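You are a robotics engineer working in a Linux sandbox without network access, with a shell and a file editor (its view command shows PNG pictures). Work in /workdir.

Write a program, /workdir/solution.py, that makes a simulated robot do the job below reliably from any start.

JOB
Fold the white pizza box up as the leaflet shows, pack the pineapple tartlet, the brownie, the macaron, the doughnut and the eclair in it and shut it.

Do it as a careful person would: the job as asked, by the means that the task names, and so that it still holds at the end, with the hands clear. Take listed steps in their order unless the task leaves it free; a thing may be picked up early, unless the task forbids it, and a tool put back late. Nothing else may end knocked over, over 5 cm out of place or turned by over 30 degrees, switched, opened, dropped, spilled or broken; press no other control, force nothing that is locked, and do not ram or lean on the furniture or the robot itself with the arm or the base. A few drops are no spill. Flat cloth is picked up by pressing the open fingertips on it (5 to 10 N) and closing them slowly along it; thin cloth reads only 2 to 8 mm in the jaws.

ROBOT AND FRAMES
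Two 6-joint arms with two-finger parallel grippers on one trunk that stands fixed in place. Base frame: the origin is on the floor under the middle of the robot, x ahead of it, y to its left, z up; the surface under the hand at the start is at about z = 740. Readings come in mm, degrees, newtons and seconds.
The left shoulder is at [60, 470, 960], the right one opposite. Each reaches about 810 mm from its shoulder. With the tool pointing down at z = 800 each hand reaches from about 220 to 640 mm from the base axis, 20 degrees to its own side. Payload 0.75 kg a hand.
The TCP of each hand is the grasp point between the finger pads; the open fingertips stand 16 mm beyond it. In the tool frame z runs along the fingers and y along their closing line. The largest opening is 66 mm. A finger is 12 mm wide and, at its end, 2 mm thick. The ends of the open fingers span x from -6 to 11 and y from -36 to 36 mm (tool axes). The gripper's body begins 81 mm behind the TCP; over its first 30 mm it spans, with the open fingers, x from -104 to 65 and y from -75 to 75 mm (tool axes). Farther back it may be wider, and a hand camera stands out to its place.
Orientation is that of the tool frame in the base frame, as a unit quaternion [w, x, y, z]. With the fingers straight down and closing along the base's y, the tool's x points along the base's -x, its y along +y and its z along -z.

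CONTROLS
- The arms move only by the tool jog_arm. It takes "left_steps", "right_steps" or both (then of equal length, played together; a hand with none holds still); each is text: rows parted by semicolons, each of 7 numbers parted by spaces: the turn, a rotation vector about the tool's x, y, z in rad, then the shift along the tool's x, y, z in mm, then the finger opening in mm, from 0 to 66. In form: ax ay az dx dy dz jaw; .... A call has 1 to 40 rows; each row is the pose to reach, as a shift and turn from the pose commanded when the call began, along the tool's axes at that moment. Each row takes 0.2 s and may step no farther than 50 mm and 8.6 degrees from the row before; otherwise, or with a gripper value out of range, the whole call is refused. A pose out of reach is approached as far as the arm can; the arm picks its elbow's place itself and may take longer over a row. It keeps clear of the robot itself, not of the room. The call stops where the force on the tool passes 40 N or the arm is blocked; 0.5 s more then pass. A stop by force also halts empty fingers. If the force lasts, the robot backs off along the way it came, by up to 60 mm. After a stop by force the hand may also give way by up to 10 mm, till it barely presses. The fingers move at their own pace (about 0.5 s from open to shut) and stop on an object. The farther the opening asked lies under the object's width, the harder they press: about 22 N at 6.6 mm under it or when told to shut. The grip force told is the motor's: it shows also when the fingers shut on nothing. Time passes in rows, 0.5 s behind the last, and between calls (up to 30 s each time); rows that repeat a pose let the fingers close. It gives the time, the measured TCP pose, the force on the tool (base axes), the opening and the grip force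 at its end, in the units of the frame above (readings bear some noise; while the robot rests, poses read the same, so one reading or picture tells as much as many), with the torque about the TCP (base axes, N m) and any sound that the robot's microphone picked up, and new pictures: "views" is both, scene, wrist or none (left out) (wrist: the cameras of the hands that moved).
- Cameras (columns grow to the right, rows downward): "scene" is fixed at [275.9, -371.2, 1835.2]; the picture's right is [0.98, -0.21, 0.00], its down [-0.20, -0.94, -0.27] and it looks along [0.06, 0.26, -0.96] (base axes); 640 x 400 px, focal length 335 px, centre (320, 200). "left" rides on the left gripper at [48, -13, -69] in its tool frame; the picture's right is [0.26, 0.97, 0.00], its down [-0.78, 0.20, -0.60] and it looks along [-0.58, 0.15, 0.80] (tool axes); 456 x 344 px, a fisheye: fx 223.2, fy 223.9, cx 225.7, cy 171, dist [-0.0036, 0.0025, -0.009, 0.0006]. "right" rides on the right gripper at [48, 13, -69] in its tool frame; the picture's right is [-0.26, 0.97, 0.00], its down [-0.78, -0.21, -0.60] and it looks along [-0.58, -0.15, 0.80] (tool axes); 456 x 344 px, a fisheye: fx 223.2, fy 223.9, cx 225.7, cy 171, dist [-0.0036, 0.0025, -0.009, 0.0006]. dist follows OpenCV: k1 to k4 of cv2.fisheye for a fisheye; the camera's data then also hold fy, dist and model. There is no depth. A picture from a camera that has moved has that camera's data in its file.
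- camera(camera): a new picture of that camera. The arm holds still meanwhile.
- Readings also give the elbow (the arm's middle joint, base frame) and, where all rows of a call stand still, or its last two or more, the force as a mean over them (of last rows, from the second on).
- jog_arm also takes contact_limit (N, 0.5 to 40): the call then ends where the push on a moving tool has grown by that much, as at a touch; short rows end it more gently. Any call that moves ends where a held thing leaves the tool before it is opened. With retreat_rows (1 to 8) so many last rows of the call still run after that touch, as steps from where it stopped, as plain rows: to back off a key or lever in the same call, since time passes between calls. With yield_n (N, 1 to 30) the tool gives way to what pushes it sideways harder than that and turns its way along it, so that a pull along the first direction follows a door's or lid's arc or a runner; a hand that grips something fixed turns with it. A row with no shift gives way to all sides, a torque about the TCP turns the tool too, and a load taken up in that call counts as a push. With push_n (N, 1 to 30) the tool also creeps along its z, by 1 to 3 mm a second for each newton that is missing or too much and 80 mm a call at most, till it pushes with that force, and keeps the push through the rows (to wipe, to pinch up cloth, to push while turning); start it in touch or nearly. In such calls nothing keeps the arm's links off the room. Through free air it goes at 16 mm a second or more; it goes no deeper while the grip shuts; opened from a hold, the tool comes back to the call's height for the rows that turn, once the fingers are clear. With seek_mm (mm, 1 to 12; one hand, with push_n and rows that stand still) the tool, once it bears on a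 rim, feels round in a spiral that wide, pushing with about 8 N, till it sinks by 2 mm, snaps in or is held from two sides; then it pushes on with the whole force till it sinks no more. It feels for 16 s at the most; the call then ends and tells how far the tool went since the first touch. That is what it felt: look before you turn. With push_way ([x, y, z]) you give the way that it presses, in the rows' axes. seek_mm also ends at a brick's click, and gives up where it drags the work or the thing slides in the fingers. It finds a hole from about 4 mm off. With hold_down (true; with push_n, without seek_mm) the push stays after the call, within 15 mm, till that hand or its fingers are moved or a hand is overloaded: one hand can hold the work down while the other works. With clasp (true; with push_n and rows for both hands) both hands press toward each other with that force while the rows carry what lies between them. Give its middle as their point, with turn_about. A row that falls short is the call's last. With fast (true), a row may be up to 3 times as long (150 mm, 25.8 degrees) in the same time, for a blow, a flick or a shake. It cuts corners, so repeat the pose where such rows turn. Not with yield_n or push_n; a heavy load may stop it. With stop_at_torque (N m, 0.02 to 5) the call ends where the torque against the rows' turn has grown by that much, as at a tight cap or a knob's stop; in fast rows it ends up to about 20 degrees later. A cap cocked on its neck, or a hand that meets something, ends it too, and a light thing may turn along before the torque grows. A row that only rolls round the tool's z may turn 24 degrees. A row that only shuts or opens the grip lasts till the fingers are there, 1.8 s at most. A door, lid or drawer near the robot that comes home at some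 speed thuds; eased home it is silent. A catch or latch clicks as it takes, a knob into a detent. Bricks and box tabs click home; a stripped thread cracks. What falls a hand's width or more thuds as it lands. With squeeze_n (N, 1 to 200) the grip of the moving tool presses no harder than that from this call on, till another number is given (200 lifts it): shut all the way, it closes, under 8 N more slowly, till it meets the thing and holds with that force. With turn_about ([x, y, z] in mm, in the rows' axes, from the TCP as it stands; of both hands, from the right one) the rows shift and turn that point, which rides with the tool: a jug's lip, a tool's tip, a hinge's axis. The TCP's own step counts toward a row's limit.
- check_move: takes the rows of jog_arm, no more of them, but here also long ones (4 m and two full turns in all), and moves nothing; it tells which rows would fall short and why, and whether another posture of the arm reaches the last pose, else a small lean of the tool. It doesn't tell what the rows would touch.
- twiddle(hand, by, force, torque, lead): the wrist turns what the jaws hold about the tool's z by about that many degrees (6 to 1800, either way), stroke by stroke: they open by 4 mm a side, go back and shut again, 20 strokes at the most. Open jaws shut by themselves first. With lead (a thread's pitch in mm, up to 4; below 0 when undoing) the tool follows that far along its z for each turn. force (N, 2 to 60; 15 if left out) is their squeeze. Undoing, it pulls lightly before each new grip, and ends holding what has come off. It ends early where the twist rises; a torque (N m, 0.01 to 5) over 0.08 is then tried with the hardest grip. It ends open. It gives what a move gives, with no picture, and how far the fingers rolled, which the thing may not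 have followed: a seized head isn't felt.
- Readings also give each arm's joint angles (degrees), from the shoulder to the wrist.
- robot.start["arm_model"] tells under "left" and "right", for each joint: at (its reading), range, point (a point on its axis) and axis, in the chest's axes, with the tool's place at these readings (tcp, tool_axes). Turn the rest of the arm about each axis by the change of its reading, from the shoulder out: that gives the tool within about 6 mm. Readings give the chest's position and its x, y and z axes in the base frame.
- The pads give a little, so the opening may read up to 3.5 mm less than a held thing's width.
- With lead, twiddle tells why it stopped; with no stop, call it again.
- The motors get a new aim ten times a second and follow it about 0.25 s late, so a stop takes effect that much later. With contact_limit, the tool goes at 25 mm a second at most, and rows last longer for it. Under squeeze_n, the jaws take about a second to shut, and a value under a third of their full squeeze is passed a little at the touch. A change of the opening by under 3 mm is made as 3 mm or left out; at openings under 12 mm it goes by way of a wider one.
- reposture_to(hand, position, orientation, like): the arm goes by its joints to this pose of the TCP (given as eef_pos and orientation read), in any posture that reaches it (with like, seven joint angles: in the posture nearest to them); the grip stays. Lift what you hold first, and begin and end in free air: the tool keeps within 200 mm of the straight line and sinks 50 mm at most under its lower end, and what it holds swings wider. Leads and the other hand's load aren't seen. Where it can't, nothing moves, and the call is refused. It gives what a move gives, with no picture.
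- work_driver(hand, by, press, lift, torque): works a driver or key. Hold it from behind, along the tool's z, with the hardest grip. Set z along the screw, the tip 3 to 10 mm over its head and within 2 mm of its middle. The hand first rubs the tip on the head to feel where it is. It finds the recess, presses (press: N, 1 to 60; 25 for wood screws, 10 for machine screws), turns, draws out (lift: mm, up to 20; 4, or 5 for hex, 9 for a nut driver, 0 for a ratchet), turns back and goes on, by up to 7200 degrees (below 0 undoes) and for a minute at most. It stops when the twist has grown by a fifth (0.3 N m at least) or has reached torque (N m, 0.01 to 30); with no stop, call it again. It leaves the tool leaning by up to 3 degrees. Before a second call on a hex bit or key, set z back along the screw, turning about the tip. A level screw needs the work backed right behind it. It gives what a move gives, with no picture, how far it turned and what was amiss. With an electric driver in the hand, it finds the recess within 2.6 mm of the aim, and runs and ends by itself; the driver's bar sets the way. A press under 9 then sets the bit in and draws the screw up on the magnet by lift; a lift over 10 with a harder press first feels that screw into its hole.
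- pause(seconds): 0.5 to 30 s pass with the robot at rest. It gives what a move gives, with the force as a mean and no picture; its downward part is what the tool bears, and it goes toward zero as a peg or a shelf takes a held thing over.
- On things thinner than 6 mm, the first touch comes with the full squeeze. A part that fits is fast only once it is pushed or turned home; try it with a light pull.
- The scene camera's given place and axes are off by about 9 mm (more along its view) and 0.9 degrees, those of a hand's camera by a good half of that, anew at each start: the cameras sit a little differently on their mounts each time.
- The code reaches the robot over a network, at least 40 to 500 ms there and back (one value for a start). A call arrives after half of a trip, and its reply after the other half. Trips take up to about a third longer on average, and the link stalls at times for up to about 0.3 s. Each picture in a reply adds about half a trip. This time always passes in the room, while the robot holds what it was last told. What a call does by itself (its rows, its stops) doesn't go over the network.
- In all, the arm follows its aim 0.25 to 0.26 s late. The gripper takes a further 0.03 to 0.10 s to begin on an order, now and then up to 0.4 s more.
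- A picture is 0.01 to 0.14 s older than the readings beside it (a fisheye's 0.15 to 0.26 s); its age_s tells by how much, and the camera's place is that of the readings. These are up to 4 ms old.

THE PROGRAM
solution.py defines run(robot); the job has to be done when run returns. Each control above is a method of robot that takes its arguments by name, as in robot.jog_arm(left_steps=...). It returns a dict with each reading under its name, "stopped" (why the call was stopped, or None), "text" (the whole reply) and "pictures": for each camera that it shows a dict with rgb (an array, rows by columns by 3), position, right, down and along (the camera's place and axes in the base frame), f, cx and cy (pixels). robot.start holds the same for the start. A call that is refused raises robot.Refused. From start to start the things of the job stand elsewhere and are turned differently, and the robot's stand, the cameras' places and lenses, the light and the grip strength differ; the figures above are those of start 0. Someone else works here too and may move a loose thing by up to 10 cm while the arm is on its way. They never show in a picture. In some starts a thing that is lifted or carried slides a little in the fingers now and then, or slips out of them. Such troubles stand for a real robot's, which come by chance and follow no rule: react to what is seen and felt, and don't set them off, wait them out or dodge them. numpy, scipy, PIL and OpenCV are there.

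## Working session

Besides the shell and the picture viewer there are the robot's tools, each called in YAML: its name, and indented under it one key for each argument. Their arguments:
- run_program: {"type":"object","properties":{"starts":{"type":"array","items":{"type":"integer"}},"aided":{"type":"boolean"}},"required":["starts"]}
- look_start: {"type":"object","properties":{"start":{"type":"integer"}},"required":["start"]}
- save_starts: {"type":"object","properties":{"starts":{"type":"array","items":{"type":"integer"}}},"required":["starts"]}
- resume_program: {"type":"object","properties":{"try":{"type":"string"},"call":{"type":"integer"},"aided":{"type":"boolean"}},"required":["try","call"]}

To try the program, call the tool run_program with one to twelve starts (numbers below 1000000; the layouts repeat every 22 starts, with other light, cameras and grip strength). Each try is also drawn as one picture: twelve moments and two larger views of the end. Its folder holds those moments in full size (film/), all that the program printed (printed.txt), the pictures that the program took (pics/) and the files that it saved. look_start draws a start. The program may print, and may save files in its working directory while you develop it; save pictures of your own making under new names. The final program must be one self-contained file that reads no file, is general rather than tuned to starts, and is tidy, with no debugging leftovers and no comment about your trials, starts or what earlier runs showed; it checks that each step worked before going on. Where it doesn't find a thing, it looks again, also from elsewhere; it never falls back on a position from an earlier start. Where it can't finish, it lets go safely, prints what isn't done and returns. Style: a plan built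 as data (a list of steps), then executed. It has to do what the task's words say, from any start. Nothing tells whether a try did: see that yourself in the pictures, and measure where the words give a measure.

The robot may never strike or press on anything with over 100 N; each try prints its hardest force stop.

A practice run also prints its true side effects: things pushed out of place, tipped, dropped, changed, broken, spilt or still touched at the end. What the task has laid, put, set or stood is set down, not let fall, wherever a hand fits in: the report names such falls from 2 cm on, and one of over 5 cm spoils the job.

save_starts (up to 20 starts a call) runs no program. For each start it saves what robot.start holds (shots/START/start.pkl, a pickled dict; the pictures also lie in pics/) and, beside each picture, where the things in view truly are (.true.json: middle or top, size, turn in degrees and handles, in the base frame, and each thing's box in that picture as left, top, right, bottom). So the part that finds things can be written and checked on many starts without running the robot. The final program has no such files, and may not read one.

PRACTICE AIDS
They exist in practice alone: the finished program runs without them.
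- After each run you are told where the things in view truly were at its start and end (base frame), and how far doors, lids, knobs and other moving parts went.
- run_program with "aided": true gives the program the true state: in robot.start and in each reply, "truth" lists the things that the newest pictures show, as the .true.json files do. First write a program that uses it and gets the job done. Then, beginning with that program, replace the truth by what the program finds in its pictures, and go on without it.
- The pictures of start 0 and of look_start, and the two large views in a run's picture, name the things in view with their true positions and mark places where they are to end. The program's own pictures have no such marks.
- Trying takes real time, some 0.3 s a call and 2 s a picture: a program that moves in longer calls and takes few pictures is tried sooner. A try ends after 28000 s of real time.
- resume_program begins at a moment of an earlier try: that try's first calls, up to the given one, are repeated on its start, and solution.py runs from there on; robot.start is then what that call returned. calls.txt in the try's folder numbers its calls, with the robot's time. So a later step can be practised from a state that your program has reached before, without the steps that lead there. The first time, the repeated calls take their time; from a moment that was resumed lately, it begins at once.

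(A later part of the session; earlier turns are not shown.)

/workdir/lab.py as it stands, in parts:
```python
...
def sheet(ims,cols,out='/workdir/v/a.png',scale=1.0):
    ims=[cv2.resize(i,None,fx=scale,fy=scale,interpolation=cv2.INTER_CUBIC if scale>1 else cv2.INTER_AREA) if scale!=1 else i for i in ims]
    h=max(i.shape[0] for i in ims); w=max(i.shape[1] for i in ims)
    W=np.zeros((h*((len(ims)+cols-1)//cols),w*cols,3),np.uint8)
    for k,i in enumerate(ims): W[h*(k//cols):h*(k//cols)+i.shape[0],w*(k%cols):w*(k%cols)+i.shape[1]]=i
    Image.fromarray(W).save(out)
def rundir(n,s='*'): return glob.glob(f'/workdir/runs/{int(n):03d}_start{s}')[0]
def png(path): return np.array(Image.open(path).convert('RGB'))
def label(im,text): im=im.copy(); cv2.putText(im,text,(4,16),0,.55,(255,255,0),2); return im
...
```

View /workdir/v/a.png

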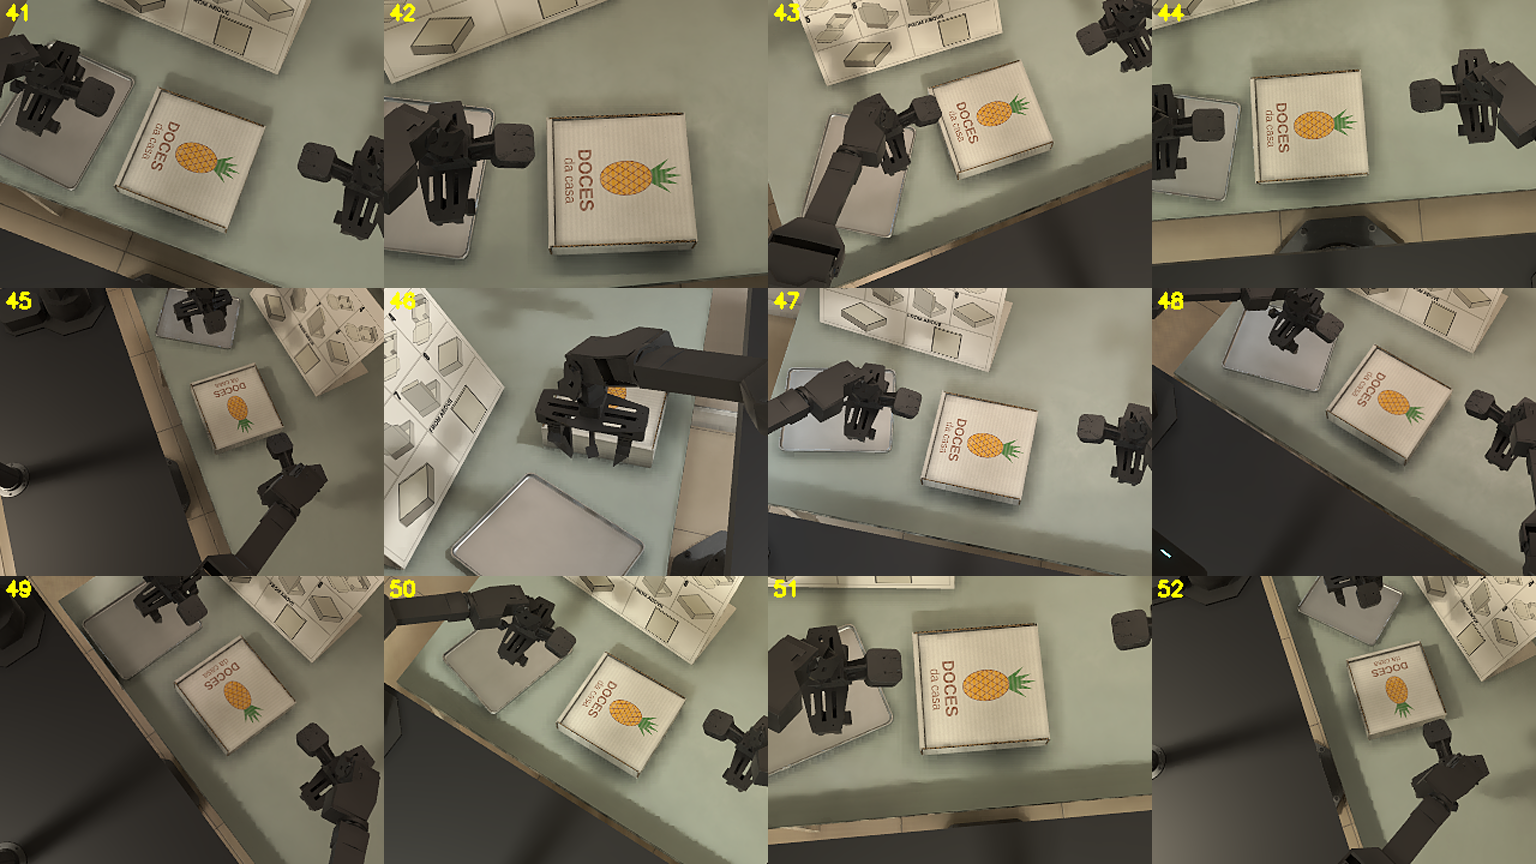

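```bash
cd /workdir && sed -n 1900,2001p solution.py; grep -n "def look_over" -A32 solution.py; tail -50 runs/079_start41/calls.txt | cut -c1-110
```

```text
    rig.left.travel(box_view(rig))
    rig.look(*HANDS)
    seen = rig.stock.glance()
    for pastry in PASTRIES:
        if pastry not in seen:
            rig.left.travel(Way(rig.stock.stands[pastry].foot + UP * 85, rig.axes @ aimed(-90, CARRY_TILT), WIDEST,
                                rest=2))
            rig.stock.confirm(pastry, 16)


# ---- The plan --------------------------------------------------------------------------------------------------------


class Step(NamedTuple):
    """act(rig, *arguments) does the step and check(rig) tells if it holds. Up to a final step, none is done again."""
    what: str
    act: Callable
    arguments: tuple
    check: Callable
    final: bool = False


def bent(**least):
    return lambda rig: all((rig.world.angles[name] > angle for name, angle in least.items()))


def packed(*pastries):
    return lambda rig: all((pastry in rig.stock.packed for pastry in pastries))


WALL_F = Flap('sideF', 'right', (HALF_WIDTH, -60), 0, 51.2, -90, 10)
WALL_N = Flap('sideN', 'right', (-HALF_WIDTH, -60), 180, 51.2, -90, -10)
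WING_N = Flap('wingN', 'right', (-LID_HALF_WIDTH, -235), 180, 43.8, -90)
WING_F = Flap('wingF', 'right', (LID_HALF_WIDTH, -295), 0, 43.8, -90, most_lean=45)
LIP = Flap('lip', 'right', (0, LID_END), -90, 43.7, -90)
BACK_N, BACK_F, FRONT_N, FRONT_F = Corner('backEarN'), Corner('backEarF'), Corner('frontEarN'), Corner('frontEarF', 35)
PLAN = [
    Step('find the box', find_box, (), bent()),
    Step('fold up the far side wall', fold_wall, (WALL_F,), bent(sideF=65)),
    Step('fold up the near side wall', fold_wall, (WALL_N,), bent(sideN=65)),
    Step('fold in the near back ear', fold_ear, (BACK_N,), bent(backEarN=72)),
    Step('fold in the far back ear', fold_ear, (BACK_F,), bent(backEarF=72)),
    Step('fold in the near front ear', fold_ear, (FRONT_N,), bent(frontEarN=72)),
    Step('straighten the near side wall', lean_wall, (FRONT_N, 96), bent(sideN=78)),
    Step('fold in the far front ear', fold_ear, (FRONT_F,), bent(frontEarF=72)),
    Step('straighten the far side wall', lean_wall, (FRONT_F, 96), bent(sideF=78)),
    Step('fold up the front wall', raise_front, (), bent(front=25)),
    Step('roll the inner wall over until its tabs click', tuck_front, (), bent(front=80, top=65, inner=75), final=True),
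    Step('fold the near wing of the lid', fold_lid_flap, (WING_N, 176), bent(wingN=89.5)),
    Step('fold the far wing of the lid', fold_lid_flap, (WING_F, 176), bent(wingF=89.5)),
    Step('fold the lip of the lid', fold_lid_flap, (LIP, 138), bent(lip=52)),
    Step('look over the flaps', look_at_box, (), bent()),
    Step('lift the lid off the table', lift_lid, (), bent(back=6)),
    Step('fold up the back wall with the lid', raise_back, (), bent(back=16), final=True),
    Step('find the pastries', find_pastries, PASTRIES, bent()),
    *[Step(f'pack the {pastry.name}', pack, (pastry,), packed(pastry)) for pastry in PASTRIES],
    Step('look over the packed box', look_over, (), packed(*PASTRIES)),
    Step('shut the lid', shut_lid, (), bent(back=82, lid=84)),
]
MOST_TRIES = 5


def recover(rig):
    """Lets go, and looks at everything anew from the lookouts."""
    for _ in range(3):
        try:
            rig.let_go()
            if rig.survey():
                return
        except (Trouble, rig.robot.Refused):
            continue


def attempt(rig, step):
    """Does one step, and tells whether it has worked."""
    try:
        step.act(rig, *step.arguments)
    except (Trouble, rig.robot.Refused) as trouble:
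        print(f'Trouble with "{step.what}": {trouble}')
        recover(rig)
        return False
    return step.check(rig)


def run(robot):
    rig, steps, tries, done = Rig(robot), PLAN, Counter(), set()
    while True:
        open_steps = [step for step in steps if step not in done or not step.check(rig)]
        if not open_steps or tries[open_steps[0]] >= MOST_TRIES:
            break
        step = open_steps[0]
        tries[step] += 1
        done.discard(step)
        if attempt(rig, step):
            done.add(step)
            if step.final:
                steps = steps[steps.index(step) + 1:]
    if open_steps:
        recover(rig)
        print('Not done: ' + '; '.join((step.what for step in open_steps)))
    else:
        print('The box is folded, packed and shut.')
1898:def look_over(rig):
1899-    """Makes sure that all the pastries lie in the box, looking closely at any that does not show from high up."""
1900-    rig.left.travel(box_view(rig))
1901-    rig.look(*HANDS)
1902-    seen = rig.stock.glance()
1903-    for pastry in PASTRIES:
1904-        if pastry not in seen:
1905-            rig.left.travel(Way(rig.stock.stands[pastry].foot + UP * 85, rig.axes @ aimed(-90, CARRY_TILT), WIDEST,
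1906-                                rest=2))
1907-            rig.stock.confirm(pastry, 16)
1908-
1909-
1910-# ---- The plan --------------------------------------------------------------------------------------------------------
1911-
1912-
1913-class Step(NamedTuple):
1914-    """act(rig, *arguments) does the step and check(rig) tells if it holds. Up to a final step, none is done again."""
1915-    what: str
1916-    act: Callable
1917-    arguments: tuple
1918-    check: Callable
1919-    final: bool = False
1920-
1921-
1922-def bent(**least):
1923-    return lambda rig: all((rig.world.angles[name] > angle for name, angle in least.items()))
1924-
1925-
1926-def packed(*pastries):
1927-    return lambda rig: all((pastry in rig.stock.packed for pastry in pastries))
1928-
1929-
1930-WALL_F = Flap('sideF', 'right', (HALF_WIDTH, -60), 0, 51.2, -90, 10)
280 750.8 s jog_arm
281 751.2 s camera
282 755.9 s jog_arm
283 756.3 s camera
284 758.6 s jog_arm
285 759.0 s camera
286 761.4 s jog_arm
287 765.0 s jog_arm
288 768.1 s jog_arm
289 768.5 s camera
290 772.9 s jog_arm
291 776.2 s jog_arm
292 776.6 s camera
293 782.3 s jog_arm
294 782.7 s camera
295 784.9 s jog_arm
296 785.5 s camera
297 787.8 s jog_arm
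298 791.6 s jog_arm
299 796.1 s jog_arm
300 796.5 s camera
301 800.4 s jog_arm
302 804.0 s jog_arm
303 804.4 s camera
304 808.1 s jog_arm
305 808.5 s camera
306 809.1 s camera
307 809.8 s camera
308 814.0 s jog_arm
309 814.4 s camera
310 819.0 s jog_arm
311 819.4 s camera
312 820.0 s camera
313 824.4 s jog_arm
314 831.3 s jog_arm
315 836.3 s jog_arm
316 838.8 s jog_arm
317 840.9 s jog_arm
318 843.2 s jog_arm
319 846.1 s jog_arm
320 850.0 s jog_arm
321 853.8 s jog_arm
322 856.9 s jog_arm
323 860.2 s jog_arm
324 861.6 s jog_arm
325 865.7 s jog_arm
326 870.4 s jog_arm
327 870.8 s camera
328 871.4 s camera
329 872.0 s camera
```

```bash
cd /workdir && for s in 41 42 43 44 45 46 47 48 49 50 51 52; do echo $s $(ls runs/079_start$s/pics | grep png | tail -18 | tr '\n' ' '); done
```

```text
41 327_left.png 330_left.png 332_left.png 336_right.png 339_left.png 341_left.png 343_left.png 348_right.png 351_left.png 353_left.png 354_right.png 355_left.png 357_left.png 359_left.png 360_right.png 376_left.png 377_right.png 378_scene.png
42 328_left.png 330_left.png 332_left.png 336_right.png 340_left.png 342_left.png 344_left.png 348_right.png 351_left.png 353_left.png 354_right.png 355_left.png 357_left.png 359_left.png 360_right.png 377_left.png 378_right.png 379_scene.png
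43 319_left.png 321_left.png 323_left.png 327_right.png 330_left.png 332_left.png 334_left.png 339_right.png 342_left.png 344_left.png 345_right.png 346_left.png 348_left.png 350_left.png 351_right.png 367_left.png 368_right.png 369_scene.png
44 318_left.png 320_left.png 322_left.png 326_right.png 330_left.png 332_left.png 334_left.png 338_right.png 341_left.png 343_left.png 344_right.png 345_left.png 347_left.png 350_left.png 351_right.png 367_left.png 368_right.png 369_scene.png
45 346_left.png 348_left.png 350_left.png 354_right.png 357_left.png 359_left.png 362_left.png 366_right.png 369_left.png 371_left.png 372_right.png 373_left.png 375_left.png 377_left.png 378_right.png 394_left.png 395_right.png 396_scene.png
46 361_left.png 363_left.png 365_left.png 367_left.png 369_left.png 372_left.png 374_left.png 378_right.png 381_left.png 383_left.png 384_right.png 385_left.png 387_left.png 389_left.png 390_right.png 406_left.png 407_right.png 408_scene.png
47 345_left.png 347_left.png 349_left.png 354_right.png 357_left.png 359_left.png 361_left.png 365_right.png 368_left.png 371_left.png 372_right.png 373_left.png 375_left.png 377_left.png 378_right.png 394_left.png 395_right.png 396_scene.png
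48 323_left.png 325_left.png 327_left.png 331_right.png 334_left.png 336_left.png 338_left.png 343_right.png 346_left.png 348_left.png 349_right.png 350_left.png 352_left.png 354_left.png 355_right.png 371_left.png 372_right.png 373_scene.png
49 327_left.png 329_left.png 331_left.png 335_right.png 338_left.png 340_left.png 343_left.png 347_right.png 350_left.png 352_left.png 353_right.png 354_left.png 356_left.png 358_left.png 359_right.png 375_left.png 376_right.png 377_scene.png
50 334_left.png 336_left.png 338_left.png 342_right.png 346_left.png 348_left.png 350_left.png 354_right.png 357_left.png 359_left.png 360_right.png 361_left.png 363_left.png 365_left.png 366_right.png 383_left.png 384_right.png 385_scene.png
51 347_left.png 349_left.png 352_left.png 356_right.png 359_left.png 361_left.png 363_left.png 367_right.png 370_left.png 373_left.png 374_right.png 375_left.png 377_left.png 379_left.png 380_right.png 396_left.png 397_right.png 398_scene.png
52 308_left.png 310_left.png 312_left.png 316_right.png 319_left.png 321_left.png 323_left.png 328_right.png 331_left.png 333_left.png 334_right.png 335_left.png 337_left.png 339_left.png 340_right.png 356_left.png 357_right.png 358_scene.png
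```

```bash
cd /workdir && cat > s_tmp.py <<'E'
from lab import *
ims=[]
for s in range(41,53):
    d=rundir(79,s)
    P=sorted(glob.glob(d+'/pics/*.png'))
    ims.append(label(png(P[-9]),str(s)))
sheet(ims,4,'/workdir/v/a.png',0.9)
d=rundir(79,46); P=sorted(glob.glob(d+'/pics/*.png'))
sheet([png(p) for p in P[-3:]],3,'/workdir/v/b.png',0.9)
E
python s_tmp.py; rm s_tmp.py; ls v | head -50; ls runs | head -5
```

```text
a.png
b.png
m0.png
m1.png
m2.png
m3.png
003_start14
004_start0
005_start10
006_start10
007_start10
```

View /workdir/v/a.png

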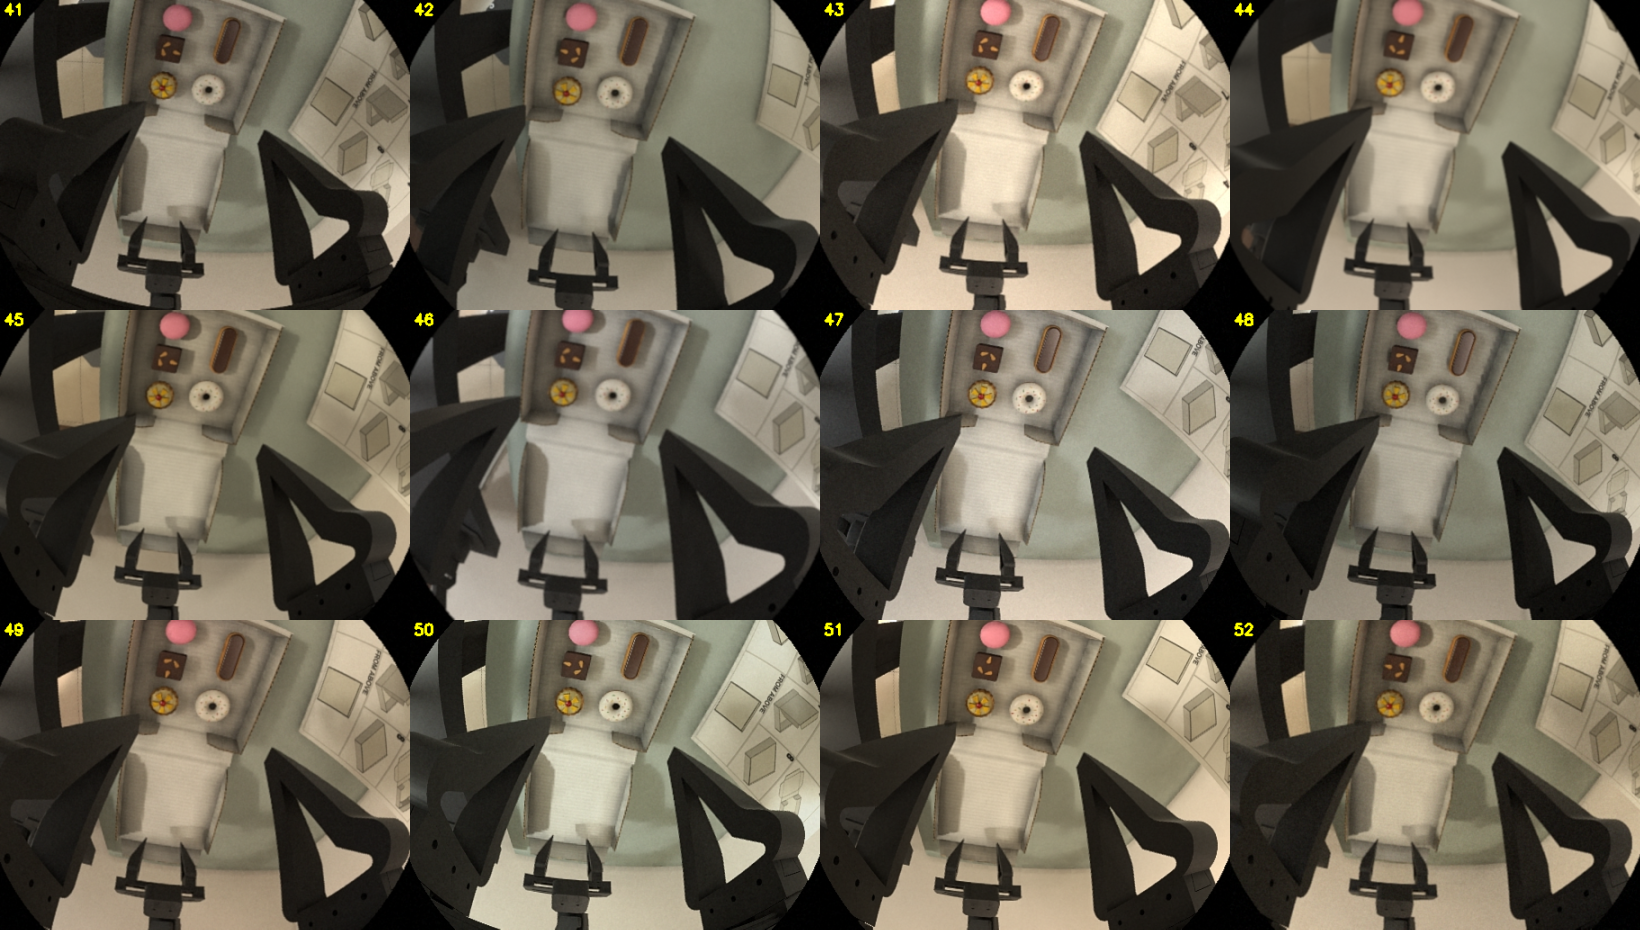

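View /workdir/v/b.png

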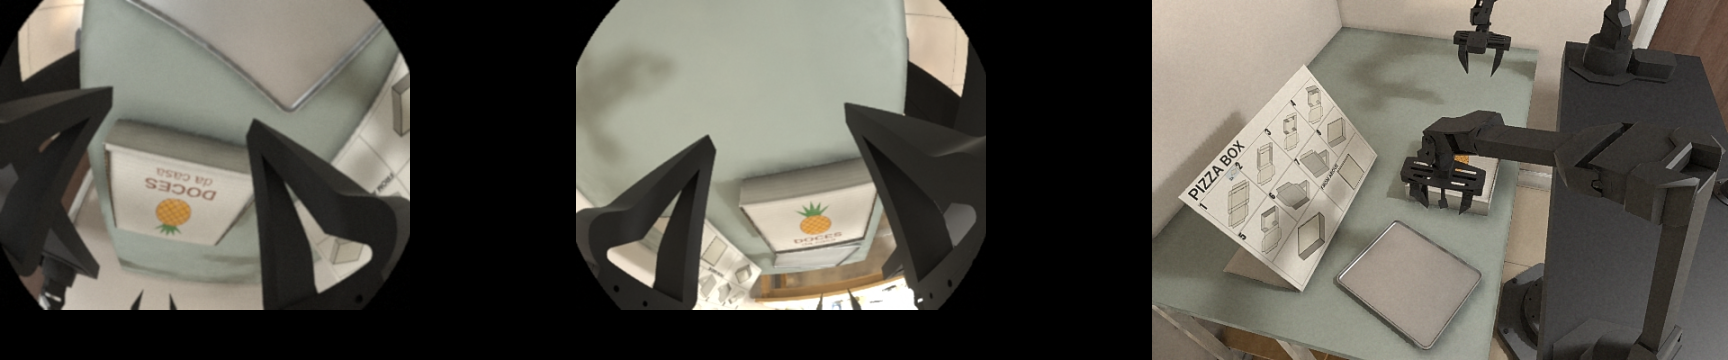

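```bash
cd /workdir && cat > s_tmp.py <<'E'
from lab import *
d=rundir(79,46); P=sorted(glob.glob(d+'/pics/*.png'))
im=png(P[-1])
src=np.float32([[30,226],[171,72],[251,172],[169,323]]); dst=np.float32([[0,0],[840,0],[840,620],[0,620]])
a=cv2.warpPerspective(im,cv2.getPerspectiveTransform(src,dst),(840,620),flags=cv2.INTER_CUBIC)
sheet([a],1,'/workdir/v/a.png',1.3)
E
python s_tmp.py; rm s_tmp.py; ls runs/003_start14/pics runs/004_start0/pics | head -40; wc -l core/*.py; find . -maxdepth 2 -iname '*leaf*'
```

```text
runs/003_start14/pics:
000_left.json
000_left.png
000_right.json
000_right.png
000_scene.json
000_scene.png
002_left.json
002_left.png
003_left.json
003_left.png
005_left.json
005_left.png
006_left.json
006_left.png
007_left.json
007_left.png
008_left.json
008_left.png
009_left.json
009_left.png
011_left.json
011_left.png
012_left.json
012_left.png
013_left.json
013_left.png
015_left.json
015_left.png
019_right.json
019_right.png
019_scene.json
019_scene.png
020_right.json
020_right.png
020_scene.json
020_scene.png
021_right.json
021_right.png
021_scene.json
   76 core/a_geometry.py
   82 core/b_box.py
  214 core/c_vision.py
  110 core/d_world.py
  190 core/e_motion.py
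  282 core/f_folding.py
  160 core/g_packing.py
   65 core/h_plan.py
 1179 total
```

View /workdir/v/a.png

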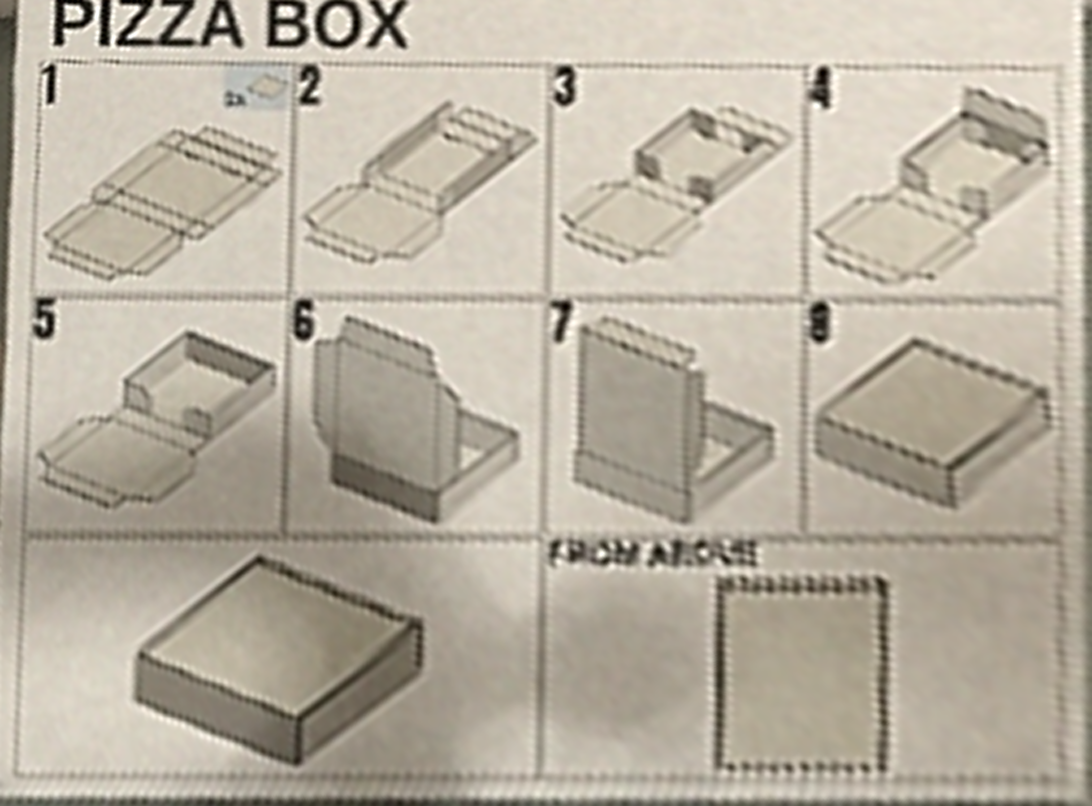

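```bash
cd /workdir && cp solution.py keep_solution_079.py && cp -r core keep_core_079 && cat core/a_geometry.py core/b_box.py core/d_world.py
```

```text
"""Folds the pizza box, packs the five pastries in it and shuts it. The job is the list PLAN at the end.

Lengths are in mm, angles in degrees, forces in N. The box's own frame has its origin on the table under the middle
of the base, with u across the box and v toward its front wall. Panels on the side of +u end in F (far from the
robot), those on the side of -u in N (near). A hinge's angle is 0 while the blank lies flat.
"""
import re
from collections import Counter, namedtuple
from typing import Callable, NamedTuple
import cv2
import numpy as np
from scipy import ndimage
from scipy.spatial import ConvexHull
from scipy.spatial.transform import Rotation
'## Geometry'
HANDS=('left','right')
UP=np.array([0,0,1.])
class Trouble(Exception):
    """A step cannot go on as planned."""
class Stopped(Trouble):
    """A move ended early."""
def sin(angle): return np.sin(np.radians(angle))
def cos(angle): return np.cos(np.radians(angle))
def bearing(v): return np.degrees(np.arctan2(v[1],v[0]))
def wrapped(angle,period=360): return (angle+period/2)%period-period/2
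def length(v): return np.linalg.norm(v,axis=-1)
def unit(v): return np.asarray(v,float)/(length(v)[...,None]+1e-12)
def rx(a): return np.array([[1,0,0],[0,cos(a),-sin(a)],[0,sin(a),cos(a)]])
def ry(a): return np.array([[cos(a),0,sin(a)],[0,1,0],[-sin(a),0,cos(a)]])
def rz(a): return np.array([[cos(a),-sin(a),0],[sin(a),cos(a),0],[0,0,1]])
def rotvec(R): return Rotation.from_matrix(R).as_rotvec()
def rotmat(radians): return Rotation.from_rotvec(radians).as_matrix()
def turn_between(A,B): return np.degrees(length(rotvec(A.T@B)))
def aimed(heading,tilt,roll=0.):
    """Tool axes: fingers tilted from straight down toward the heading. At roll 0 the camera is on the underside."""
    return rz(heading)@ry(-tilt)@np.diag([-1.,1,-1])@rz(roll)
'## The arms as mechanisms'
FLANGE=np.array([[0,0,1.],[0,1,0],[-1,0,0]])
UPPER_ARM,FOREARM,WRIST_TO_TCP,ELBOW_CRANK=305.94,300.,199.8,11.31
JOINT_RANGES=np.array([[-173,173],[-102,68],[27,176],[-173,173],[12,124],[-173,173.]])
JOINT_STIFFNESS=np.array([2.7,4.6,4.6,1.8,6.,1.])
SHOULDER={'left':np.array([60,470.,960]),'right':np.array([60,-470.,960])}
JOINT_SIGNS={'left':np.array([-1,1,1,-1,1,-1.]),'right':np.ones(6)}
def linkage(side,q):
    """The TCP, the tool's axes, and a point and the direction of each joint's axis."""
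    q=np.asarray(q)*JOINT_SIGNS[side]; shoulder,waist=SHOULDER[side],rz(q[0])
    elbow=shoulder+waist@ry(q[1]+ELBOW_CRANK)@[0,0,UPPER_ARM]
    forearm=waist@ry(q[1]+q[2]-90); wrist=elbow+forearm@[FOREARM,0,0]
    rolled=forearm@rx(q[3]); bent=rolled@ry(q[4]); R=bent@rx(q[5])@FLANGE
    axes=np.array([UP,waist[:,1],waist[:,1],forearm[:,0],rolled[:,1],bent[:,0]])*JOINT_SIGNS[side][:,None]
    return wrist+R[:,2]*WRIST_TO_TCP,R,np.array([shoulder,shoulder,elbow,wrist,wrist,wrist]),axes
def forward(side,q): return linkage(side,q)[:2]
def jacobian(side,q):
    tcp,_,points,axes=linkage(side,q)
    return np.vstack([np.cross(axes,tcp-points).T,axes.T])
def inverse(side,tcp,R):
    """The joint angles for a pose of the tool, elbow up, or None if it is out of reach."""
    d=tcp-R[:,2]*WRIST_TO_TCP-SHOULDER[side]; level=length(d[:2])
    c=(UPPER_ARM**2+d@d-FOREARM**2)/(2*UPPER_ARM*length(d))
    if abs(c)>=1: return None
    lean=np.degrees(np.arctan2(level,d[2])-np.arccos(c))
    dip=bearing([level-UPPER_ARM*sin(lean),UPPER_ARM*cos(lean)-d[2]])
    M=(rz(bearing(d))@ry(dip)).T@R@FLANGE.T
    wrist=[bearing([-M[2,0],M[1,0]]),np.degrees(np.arccos(np.clip(M[0,0],-1,1))),bearing([M[0,2],M[0,1]])]
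    return np.array([bearing(d),lean-ELBOW_CRANK,dip+90-lean+ELBOW_CRANK,*wrist])*JOINT_SIGNS[side]
def joint_readings(side,reply):
    """The six joint angles, refined by the finer reading of the TCP."""
    q=np.delete(reply[side+'_joint angles'],2)
    miss=np.array(reply[side+'_eef_pos'])-forward(side,q)[0]
    return q+np.degrees(np.linalg.lstsq(jacobian(side,q)[:3],miss,rcond=None)[0])
def joint_play(side,q):
    """How far each joint sags from its command, and how far friction makes it trail."""
    _,R,points,axes=linkage(side,q); shoulder,elbow,wrist=points[1:4]
    masses=[(.8,shoulder+(elbow-shoulder)*.68),(.79,elbow+(wrist-elbow)*.37),(.42,wrist-(wrist-elbow)*.17),(.865,wrist+R[:,2]*101.6)]
    load=sum(axes[1]@np.cross((centre-shoulder)/1000,-9.81*mass*UP) for mass,centre in masses)
    return np.array([0,.13+.16*load,.17,0,.08,0]),np.array([.13,.67+.06*load,.37,.14,.22,.17])
'## The box'
TABLE,CARD=740.,2.8
HALF_WIDTH,HALF_DEPTH,RIM=101.6,106.6,53.8
INNER_CREASE,INNER_END,LID_END,LID_HALF_WIDTH=164.4,213.1,-361.3,97.
Panel=namedtuple('Panel','parent pivot axis outline cut')
def blank():
    """The panels of the flat blank. An outline starts with the crease; cut numbers its free edges."""
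    panels={}
    def add(name,parent,out,outline,cut):
        outline=np.c_[outline,np.zeros(len(outline))]
        panels[name]=Panel(parent,(outline[0]+outline[1])/2,np.cross([*out,0.],UP),outline,cut)
    def strip(name,parent,first,last,cut=()):
        outline=[(-first[0],first[1]),first,last,(-last[0],last[1])]
        add(name,parent,(0,np.sign(last[1])),outline,cut)
    strip('base',None,(HALF_WIDTH,-HALF_DEPTH),(HALF_WIDTH,HALF_DEPTH))
    strip('front','base',(HALF_WIDTH,HALF_DEPTH),(HALF_WIDTH,157.6),(1,3))
    strip('top','front',(98.5,157.6),(98.5,INNER_CREASE))
    strip('inner','top',(98.5,INNER_CREASE),(96.4,INNER_END),(1,2,3))
    strip('back','base',(HALF_WIDTH,-HALF_DEPTH),(HALF_WIDTH,-157.7),(1,3))
    strip('lid','back',(LID_HALF_WIDTH,-157.7),(LID_HALF_WIDTH,LID_END))
    strip('lip','lid',(93,LID_END),(81,-405),(1,2,3))
    wall=np.array([(HALF_WIDTH,-103.3),(HALF_WIDTH,103.3),(152.8,103.3),(152.8,-103.3)])
    front_ear=np.array([(103.5,103.3),(150.9,103.3),(150.9,143),(141.6,162.9),(103.5,162.9)])
    back_ear=np.array([(103.5,-103.3),(151.2,-103.3),(151.2,-141.5),(142,-161.2),(103.5,-161.2)])
    wing=np.array([(97,-355.5),(97,-162),(113,-171),(129,-188.5),(140.8,-212),(140.8,-338.5)])
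    for end,sign in (('N',-1),('F',1)):
        add('side'+end,'base',(sign,0),wall*[sign,1],(2,))
        add('frontEar'+end,'side'+end,(0,1),front_ear*[sign,1],(1,2,3,4))
        add('backEar'+end,'side'+end,(0,-1),back_ear*[sign,1],(1,2,3,4))
        add('wing'+end,'lid',(sign,0),wing*[sign,1],(1,2,3,4,5))
    return panels
PANELS=blank()
NAMES=list(PANELS)
HINGES=NAMES[1:]
def borders(outline):
    """The edges of a convex outline as start, end and outward direction."""
    ends=np.roll(outline,-1,0); out=unit(np.cross(ends-outline,UP))
    return outline,ends,out*np.sign(((outline-outline.mean(0))*out).sum(1))[:,None]
BORDERS={name:borders(panel.outline) for name,panel in PANELS.items()}
def outside(name,points):
    """How far points, in the blank's coordinates, lie outside a panel's outline."""
    starts,_,out=BORDERS[name]
    return (points@out.T-(starts*out).sum(1)).max(-1)
def frames(pose,angles):
    """Rotation and shift of each panel, from the flat blank's coordinates to the base frame."""
    placed={'base':(rz(pose[2]),np.array([pose[0],pose[1],TABLE+CARD/2]))}
    for name in HINGES:
        panel=PANELS[name]; R,shift=placed[panel.parent]; fold=rotmat(panel.axis*np.radians(angles[name]))
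        placed[name]=(R@fold,shift+R@(panel.pivot-fold@panel.pivot))
    return placed
def outlines(pose,angles): return [PANELS[name].outline@R.T+shift for name,(R,shift) in frames(pose,angles).items()]
def sprung(angle):
    """Where a crease comes to rest after it was bent this far."""
    return max(0.,.6*angle-8.5)
'## Solid shapes'
def block(xs,ys,zs): return np.array([(x,y,z) for x in xs for y in ys for z in zs],float)
class Solid:
    """A convex body: its faces, and points along its edges."""
    def __init__(s,corners,step=6.):
        hull=ConvexHull(corners); s.faces=np.unique(hull.equations.round(5),axis=0)
        on_face=np.abs(corners@s.faces[:,:3].T+s.faces[:,3])<.02
        edges=[corners[[i,j]] for i in hull.vertices for j in hull.vertices if i<j and (on_face[i]&on_face[j]).sum()>1]
        s.points=np.vstack([np.linspace(a,b,2+int(length(a-b)/step)) for a,b in edges])
        s.middle=corners.mean(0); s.size=length(corners-s.middle).max()
Placed=namedtuple('Placed','solid R shift')
def gap(these,those,most):
    """The least distance between two lists of placed solids, up to most."""
    for a in these:
        for b in those:
            apart=length(a.R@a.solid.middle+a.shift-b.R@b.solid.middle-b.shift)
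            if apart<a.solid.size+b.solid.size+most:
                for one,other in ((a,b),(b,a)):
                    points=(one.solid.points@one.R.T+one.shift-other.shift)@other.R
                    most=min(most,(points@other.solid.faces[:,:3].T+other.solid.faces[:,3]).max(1).min())
    return most
FINGER=np.vstack([block((-1.8,7.8),(0,2.4),(15.6,)),block((-22,20),(5.5,27),(-42,)),block((-22,20),(8,38),(-81,))])
FINGERS={1:Solid(FINGER,3.),-1:Solid(FINGER*[1,-1,1],3.)}
PALM=[Solid(block((-28,28),(-75,75),(-112,-81))),Solid(block((-34,34),(-34,34),(-225,-112)),12.),Solid(block((-112,-30),(-23,23),(-140,-96))),Solid(block((28,65),(-28,28),(-100,-60)))]
def finger_solids(way,which=(1,-1)): return [Placed(FINGERS[k],way.R,way.tcp+way.R[:,1]*k*way.jaw/2) for k in which]
def palm_solids(way): return [Placed(solid,way.R,way.tcp) for solid in PALM]
SLABS={name:Solid(np.vstack([panel.outline+UP*CARD/2,panel.outline-UP*CARD/2]),4.) for name,panel in PANELS.items()}
def box_solids(pose,angles): return [Placed(SLABS[name],*frame) for name,frame in frames(pose,angles).items()]
'## What is known'
Shot=namedtuple('Shot','camera picture q')
class World:
    """The errors of the arms and cameras, and the state of the box, as one mean x with its covariance P.

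    An arm has six joint offsets, a shift of its foot, and a shift and a turn of its camera on the hand.
    otherwise lists other angles at which hinges may have ended up since the box was last seen.
    """
    PARTS={'left':np.arange(15),'right':np.arange(15,30),'scene':np.arange(30,36)}
    BOX=np.arange(36,39+len(HINGES))
    def __init__(s,start):
        arm=[1,.7,.7,2.5,2.5,2.5]+[4,4,3]+[7,6,9,.5,.5,.5]
        s.P=np.diag(np.array(arm+arm+[8,8,14,.7,.7,.7]+[20,20,5]+[.3]*len(HINGES))**2.); s.x=np.zeros(len(s.P))
        s.mounts,s.otherwise={},[]
        for side in HANDS:
            picture=Picture(start['pictures'][side]); tcp,R=forward(side,joint_readings(side,start))
            s.mounts[side]=(R.T@(picture.eye-tcp),R.T@picture.R)
    @property
    def pose(s): return s.x[s.BOX[:3]]
    @property
    def angles(s): return dict(zip(HINGES,s.x[s.BOX[3:]]))
    def reset(s,i,value,spread):
        s.x[i]=value; s.P[i,:]=s.P[:,i]=0; s.P[i,i]=spread**2
    def expect(s,spread,**angles):
        for name,angle in angles.items(): s.reset(s.BOX[3+HINGES.index(name)],angle,spread)
    def expect_pose(s,pose,mm,degrees):
        for i,value,spread in zip(s.BOX,pose,(mm,mm,degrees)): s.reset(i,value,spread)
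    def loosen(s,mm,degrees):
        s.P[s.BOX[:3],s.BOX[:3]]+=np.square([mm,mm,degrees])
    def tool(s,side,q,x=None):
        """Where the tool truly is at these readings."""
        errors=(s.x if x is None else x)[s.PARTS[side]]; tcp,R=forward(side,q+errors[:6])
        return tcp+errors[6:9],R
    def readings(s,side,tcp,R):
        """The joint readings at which the tool is truly there, or None."""
        errors=s.x[s.PARTS[side]]; q=inverse(side,tcp-errors[6:9],R)
        return None if q is None else q-errors[:6]
    def view(s,shot,x=None):
        """The shot's picture with the camera where it truly was."""
        errors=(s.x if x is None else x)[s.PARTS[shot.camera]]
        if shot.camera=='scene': return shot.picture.moved(errors)
        tcp,R=s.tool(shot.camera,shot.q,x); on_hand=shot.picture.placed(*s.mounts[shot.camera]).moved(errors[9:])
        return on_hand.placed(tcp+R@on_hand.eye,R@on_hand.R)
    def learn(s,A,before,change,after):
        """Takes in that A x has moved by change, and that its covariance went from before to after."""
        K=s.P@A.T@np.linalg.inv(before); P=s.P-K@(before-after)@K.T
        s.x,s.P=s.x+K@change,(P+P.T)/2
    def see_fingers(s,shot,width):
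        """Finds where the camera sits on the hand from the outline of the fingers, and tells if it has."""
        def outline(mount):
            project=picture.moved(mount).project; pixels=project(points)
            normal=unit((project(points+.1*tangents)-pixels)[:,::-1]*[1,-1])
            return pixels,normal*np.sign(((pixels-project(inside))*normal).sum(1))[:,None]
        picture=shot.picture.placed(*s.mounts[shot.camera]); grey=np.float32(picture.rgb).mean(2); dark=.45*np.percentile(grey,90)
        index=s.PARTS[shot.camera][9:]; before=s.P[np.ix_(index,index)]; information=np.linalg.inv(before)
        points,tangents,inside=finger_marks(width); aside=np.arange(-21,22,1.5); shifts=block(aside,aside,np.arange(-39,40,3))@picture.R.T
        pixels,normal=picture.project(points-shifts[:,None]),outline(np.zeros(6))[1]
        within,without=sample(grey,pixels-3*normal),sample(grey,pixels+3*normal)
        mount=np.r_[shifts[(np.tanh((without-within)/30)*(within<dark)).sum(1).argmax()],0,0,0]
        for reach in (6,4,2):
            pixels,normal=outline(mount)
            across=np.arange(-reach-4,reach+4.01,.25); profile=sample(grey,pixels[:,None]+normal[:,None]*across[:,None])
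            rise=ndimage.gaussian_filter1d(profile,3,axis=1,order=1)[:,16:-16]*(profile[:,4:-28]<dark)
            offset,change=across[16:-16][rise.argmax(1)],np.zeros(6)
            J=np.array([((outline(mount+.02*e)[0]-pixels)*normal).sum(1)/.02 for e in np.eye(6)]).T
            for sigma in np.geomspace(reach,max(reach/5,.5),5):
                found=(rise.max(1)>2)/(1+((offset-J@change)/sigma)**2)**2; weight=found/max(sigma,1.)**2
                H=J.T@(J*weight[:,None])+information
                change=np.linalg.solve(H,J.T@(weight*offset)-information@(mount-s.x[index]))
            mount=mount+change
        if found.mean()>.6: s.learn(np.eye(len(s.x))[index],before,mount-s.x[index],np.linalg.inv(H))
        return found.mean()>.6
    def fit(s,shots):
        """The best fit of the box to the shots, and the arguments with which learn takes it in."""
        pictures=[s.view(shot) for shot in shots]; first=6*len(shots)
        A=np.zeros((first+len(s.BOX),len(s.x))); A[first:,s.BOX]=np.eye(len(s.BOX))
        for k,(shot,picture) in enumerate(zip(shots,pictures)):
            for i in s.PARTS[shot.camera]:
                other=s.view(shot,s.x+.05*np.eye(len(s.x))[i])
                A[6*k:6*k+6,i]=np.r_[other.eye-picture.eye,np.degrees(rotvec(other.R@picture.R.T))]/.05
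        before=A@s.P@A.T+np.diag(np.square(([.6]*3+[.15]*3)*len(shots)+[.01]*len(s.BOX)))
        expected=np.r_[np.zeros(first),s.x[s.BOX]]; fit=adjust(pictures,expected,before)
        return fit,fit and (A,before,fit.y-expected,fit.covariance)
    def see(s,shots):
        """Brings the knowledge in line with the shots."""
        start,tried=(s.x,s.P),[]
        for angles in ({},*s.otherwise):
            s.x,s.P=start[0].copy(),start[1].copy(); s.expect(9.,**angles); fit,lesson=s.fit(shots)
            if fit and fit.share>.5: tried.append((fit.merit-4*bool(angles),s.x,s.P,lesson,fit))
        if not tried:
            s.x,s.P=start
            return None
        _,s.x,s.P,lesson,fit=max(tried,key=lambda t:t[0]); s.learn(*lesson)
        return fit
    def search(s,shots,span,swing):
        """Like see, for a box that may be anywhere within span and swing."""
        start,pictures=(s.x.copy(),s.P.copy()),[s.view(shot) for shot in shots]
        rough=search(pictures,s.pose,s.angles,span,swing)
        s.expect_pose(search(pictures,rough,s.angles,25,5),12,4); fit=s.see(shots)
        if not fit: s.x,s.P=start
        return fit
    def find(s,shots):
        """Sees the box where it is expected or, if that fits poorly, wherever else it fits much better."""
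        start=s.x.copy(),s.P.copy(); fit=s.see(shots)
        if not fit or fit.share<.7:
            near=s.x,s.P; s.x,s.P=start; elsewhere=s.search(shots,120,35)
            if elsewhere and elsewhere.merit>(fit.merit if fit else 10)+15: fit=elsewhere
            else: s.x,s.P=near
        if fit: s.otherwise=[]
        return fit
```

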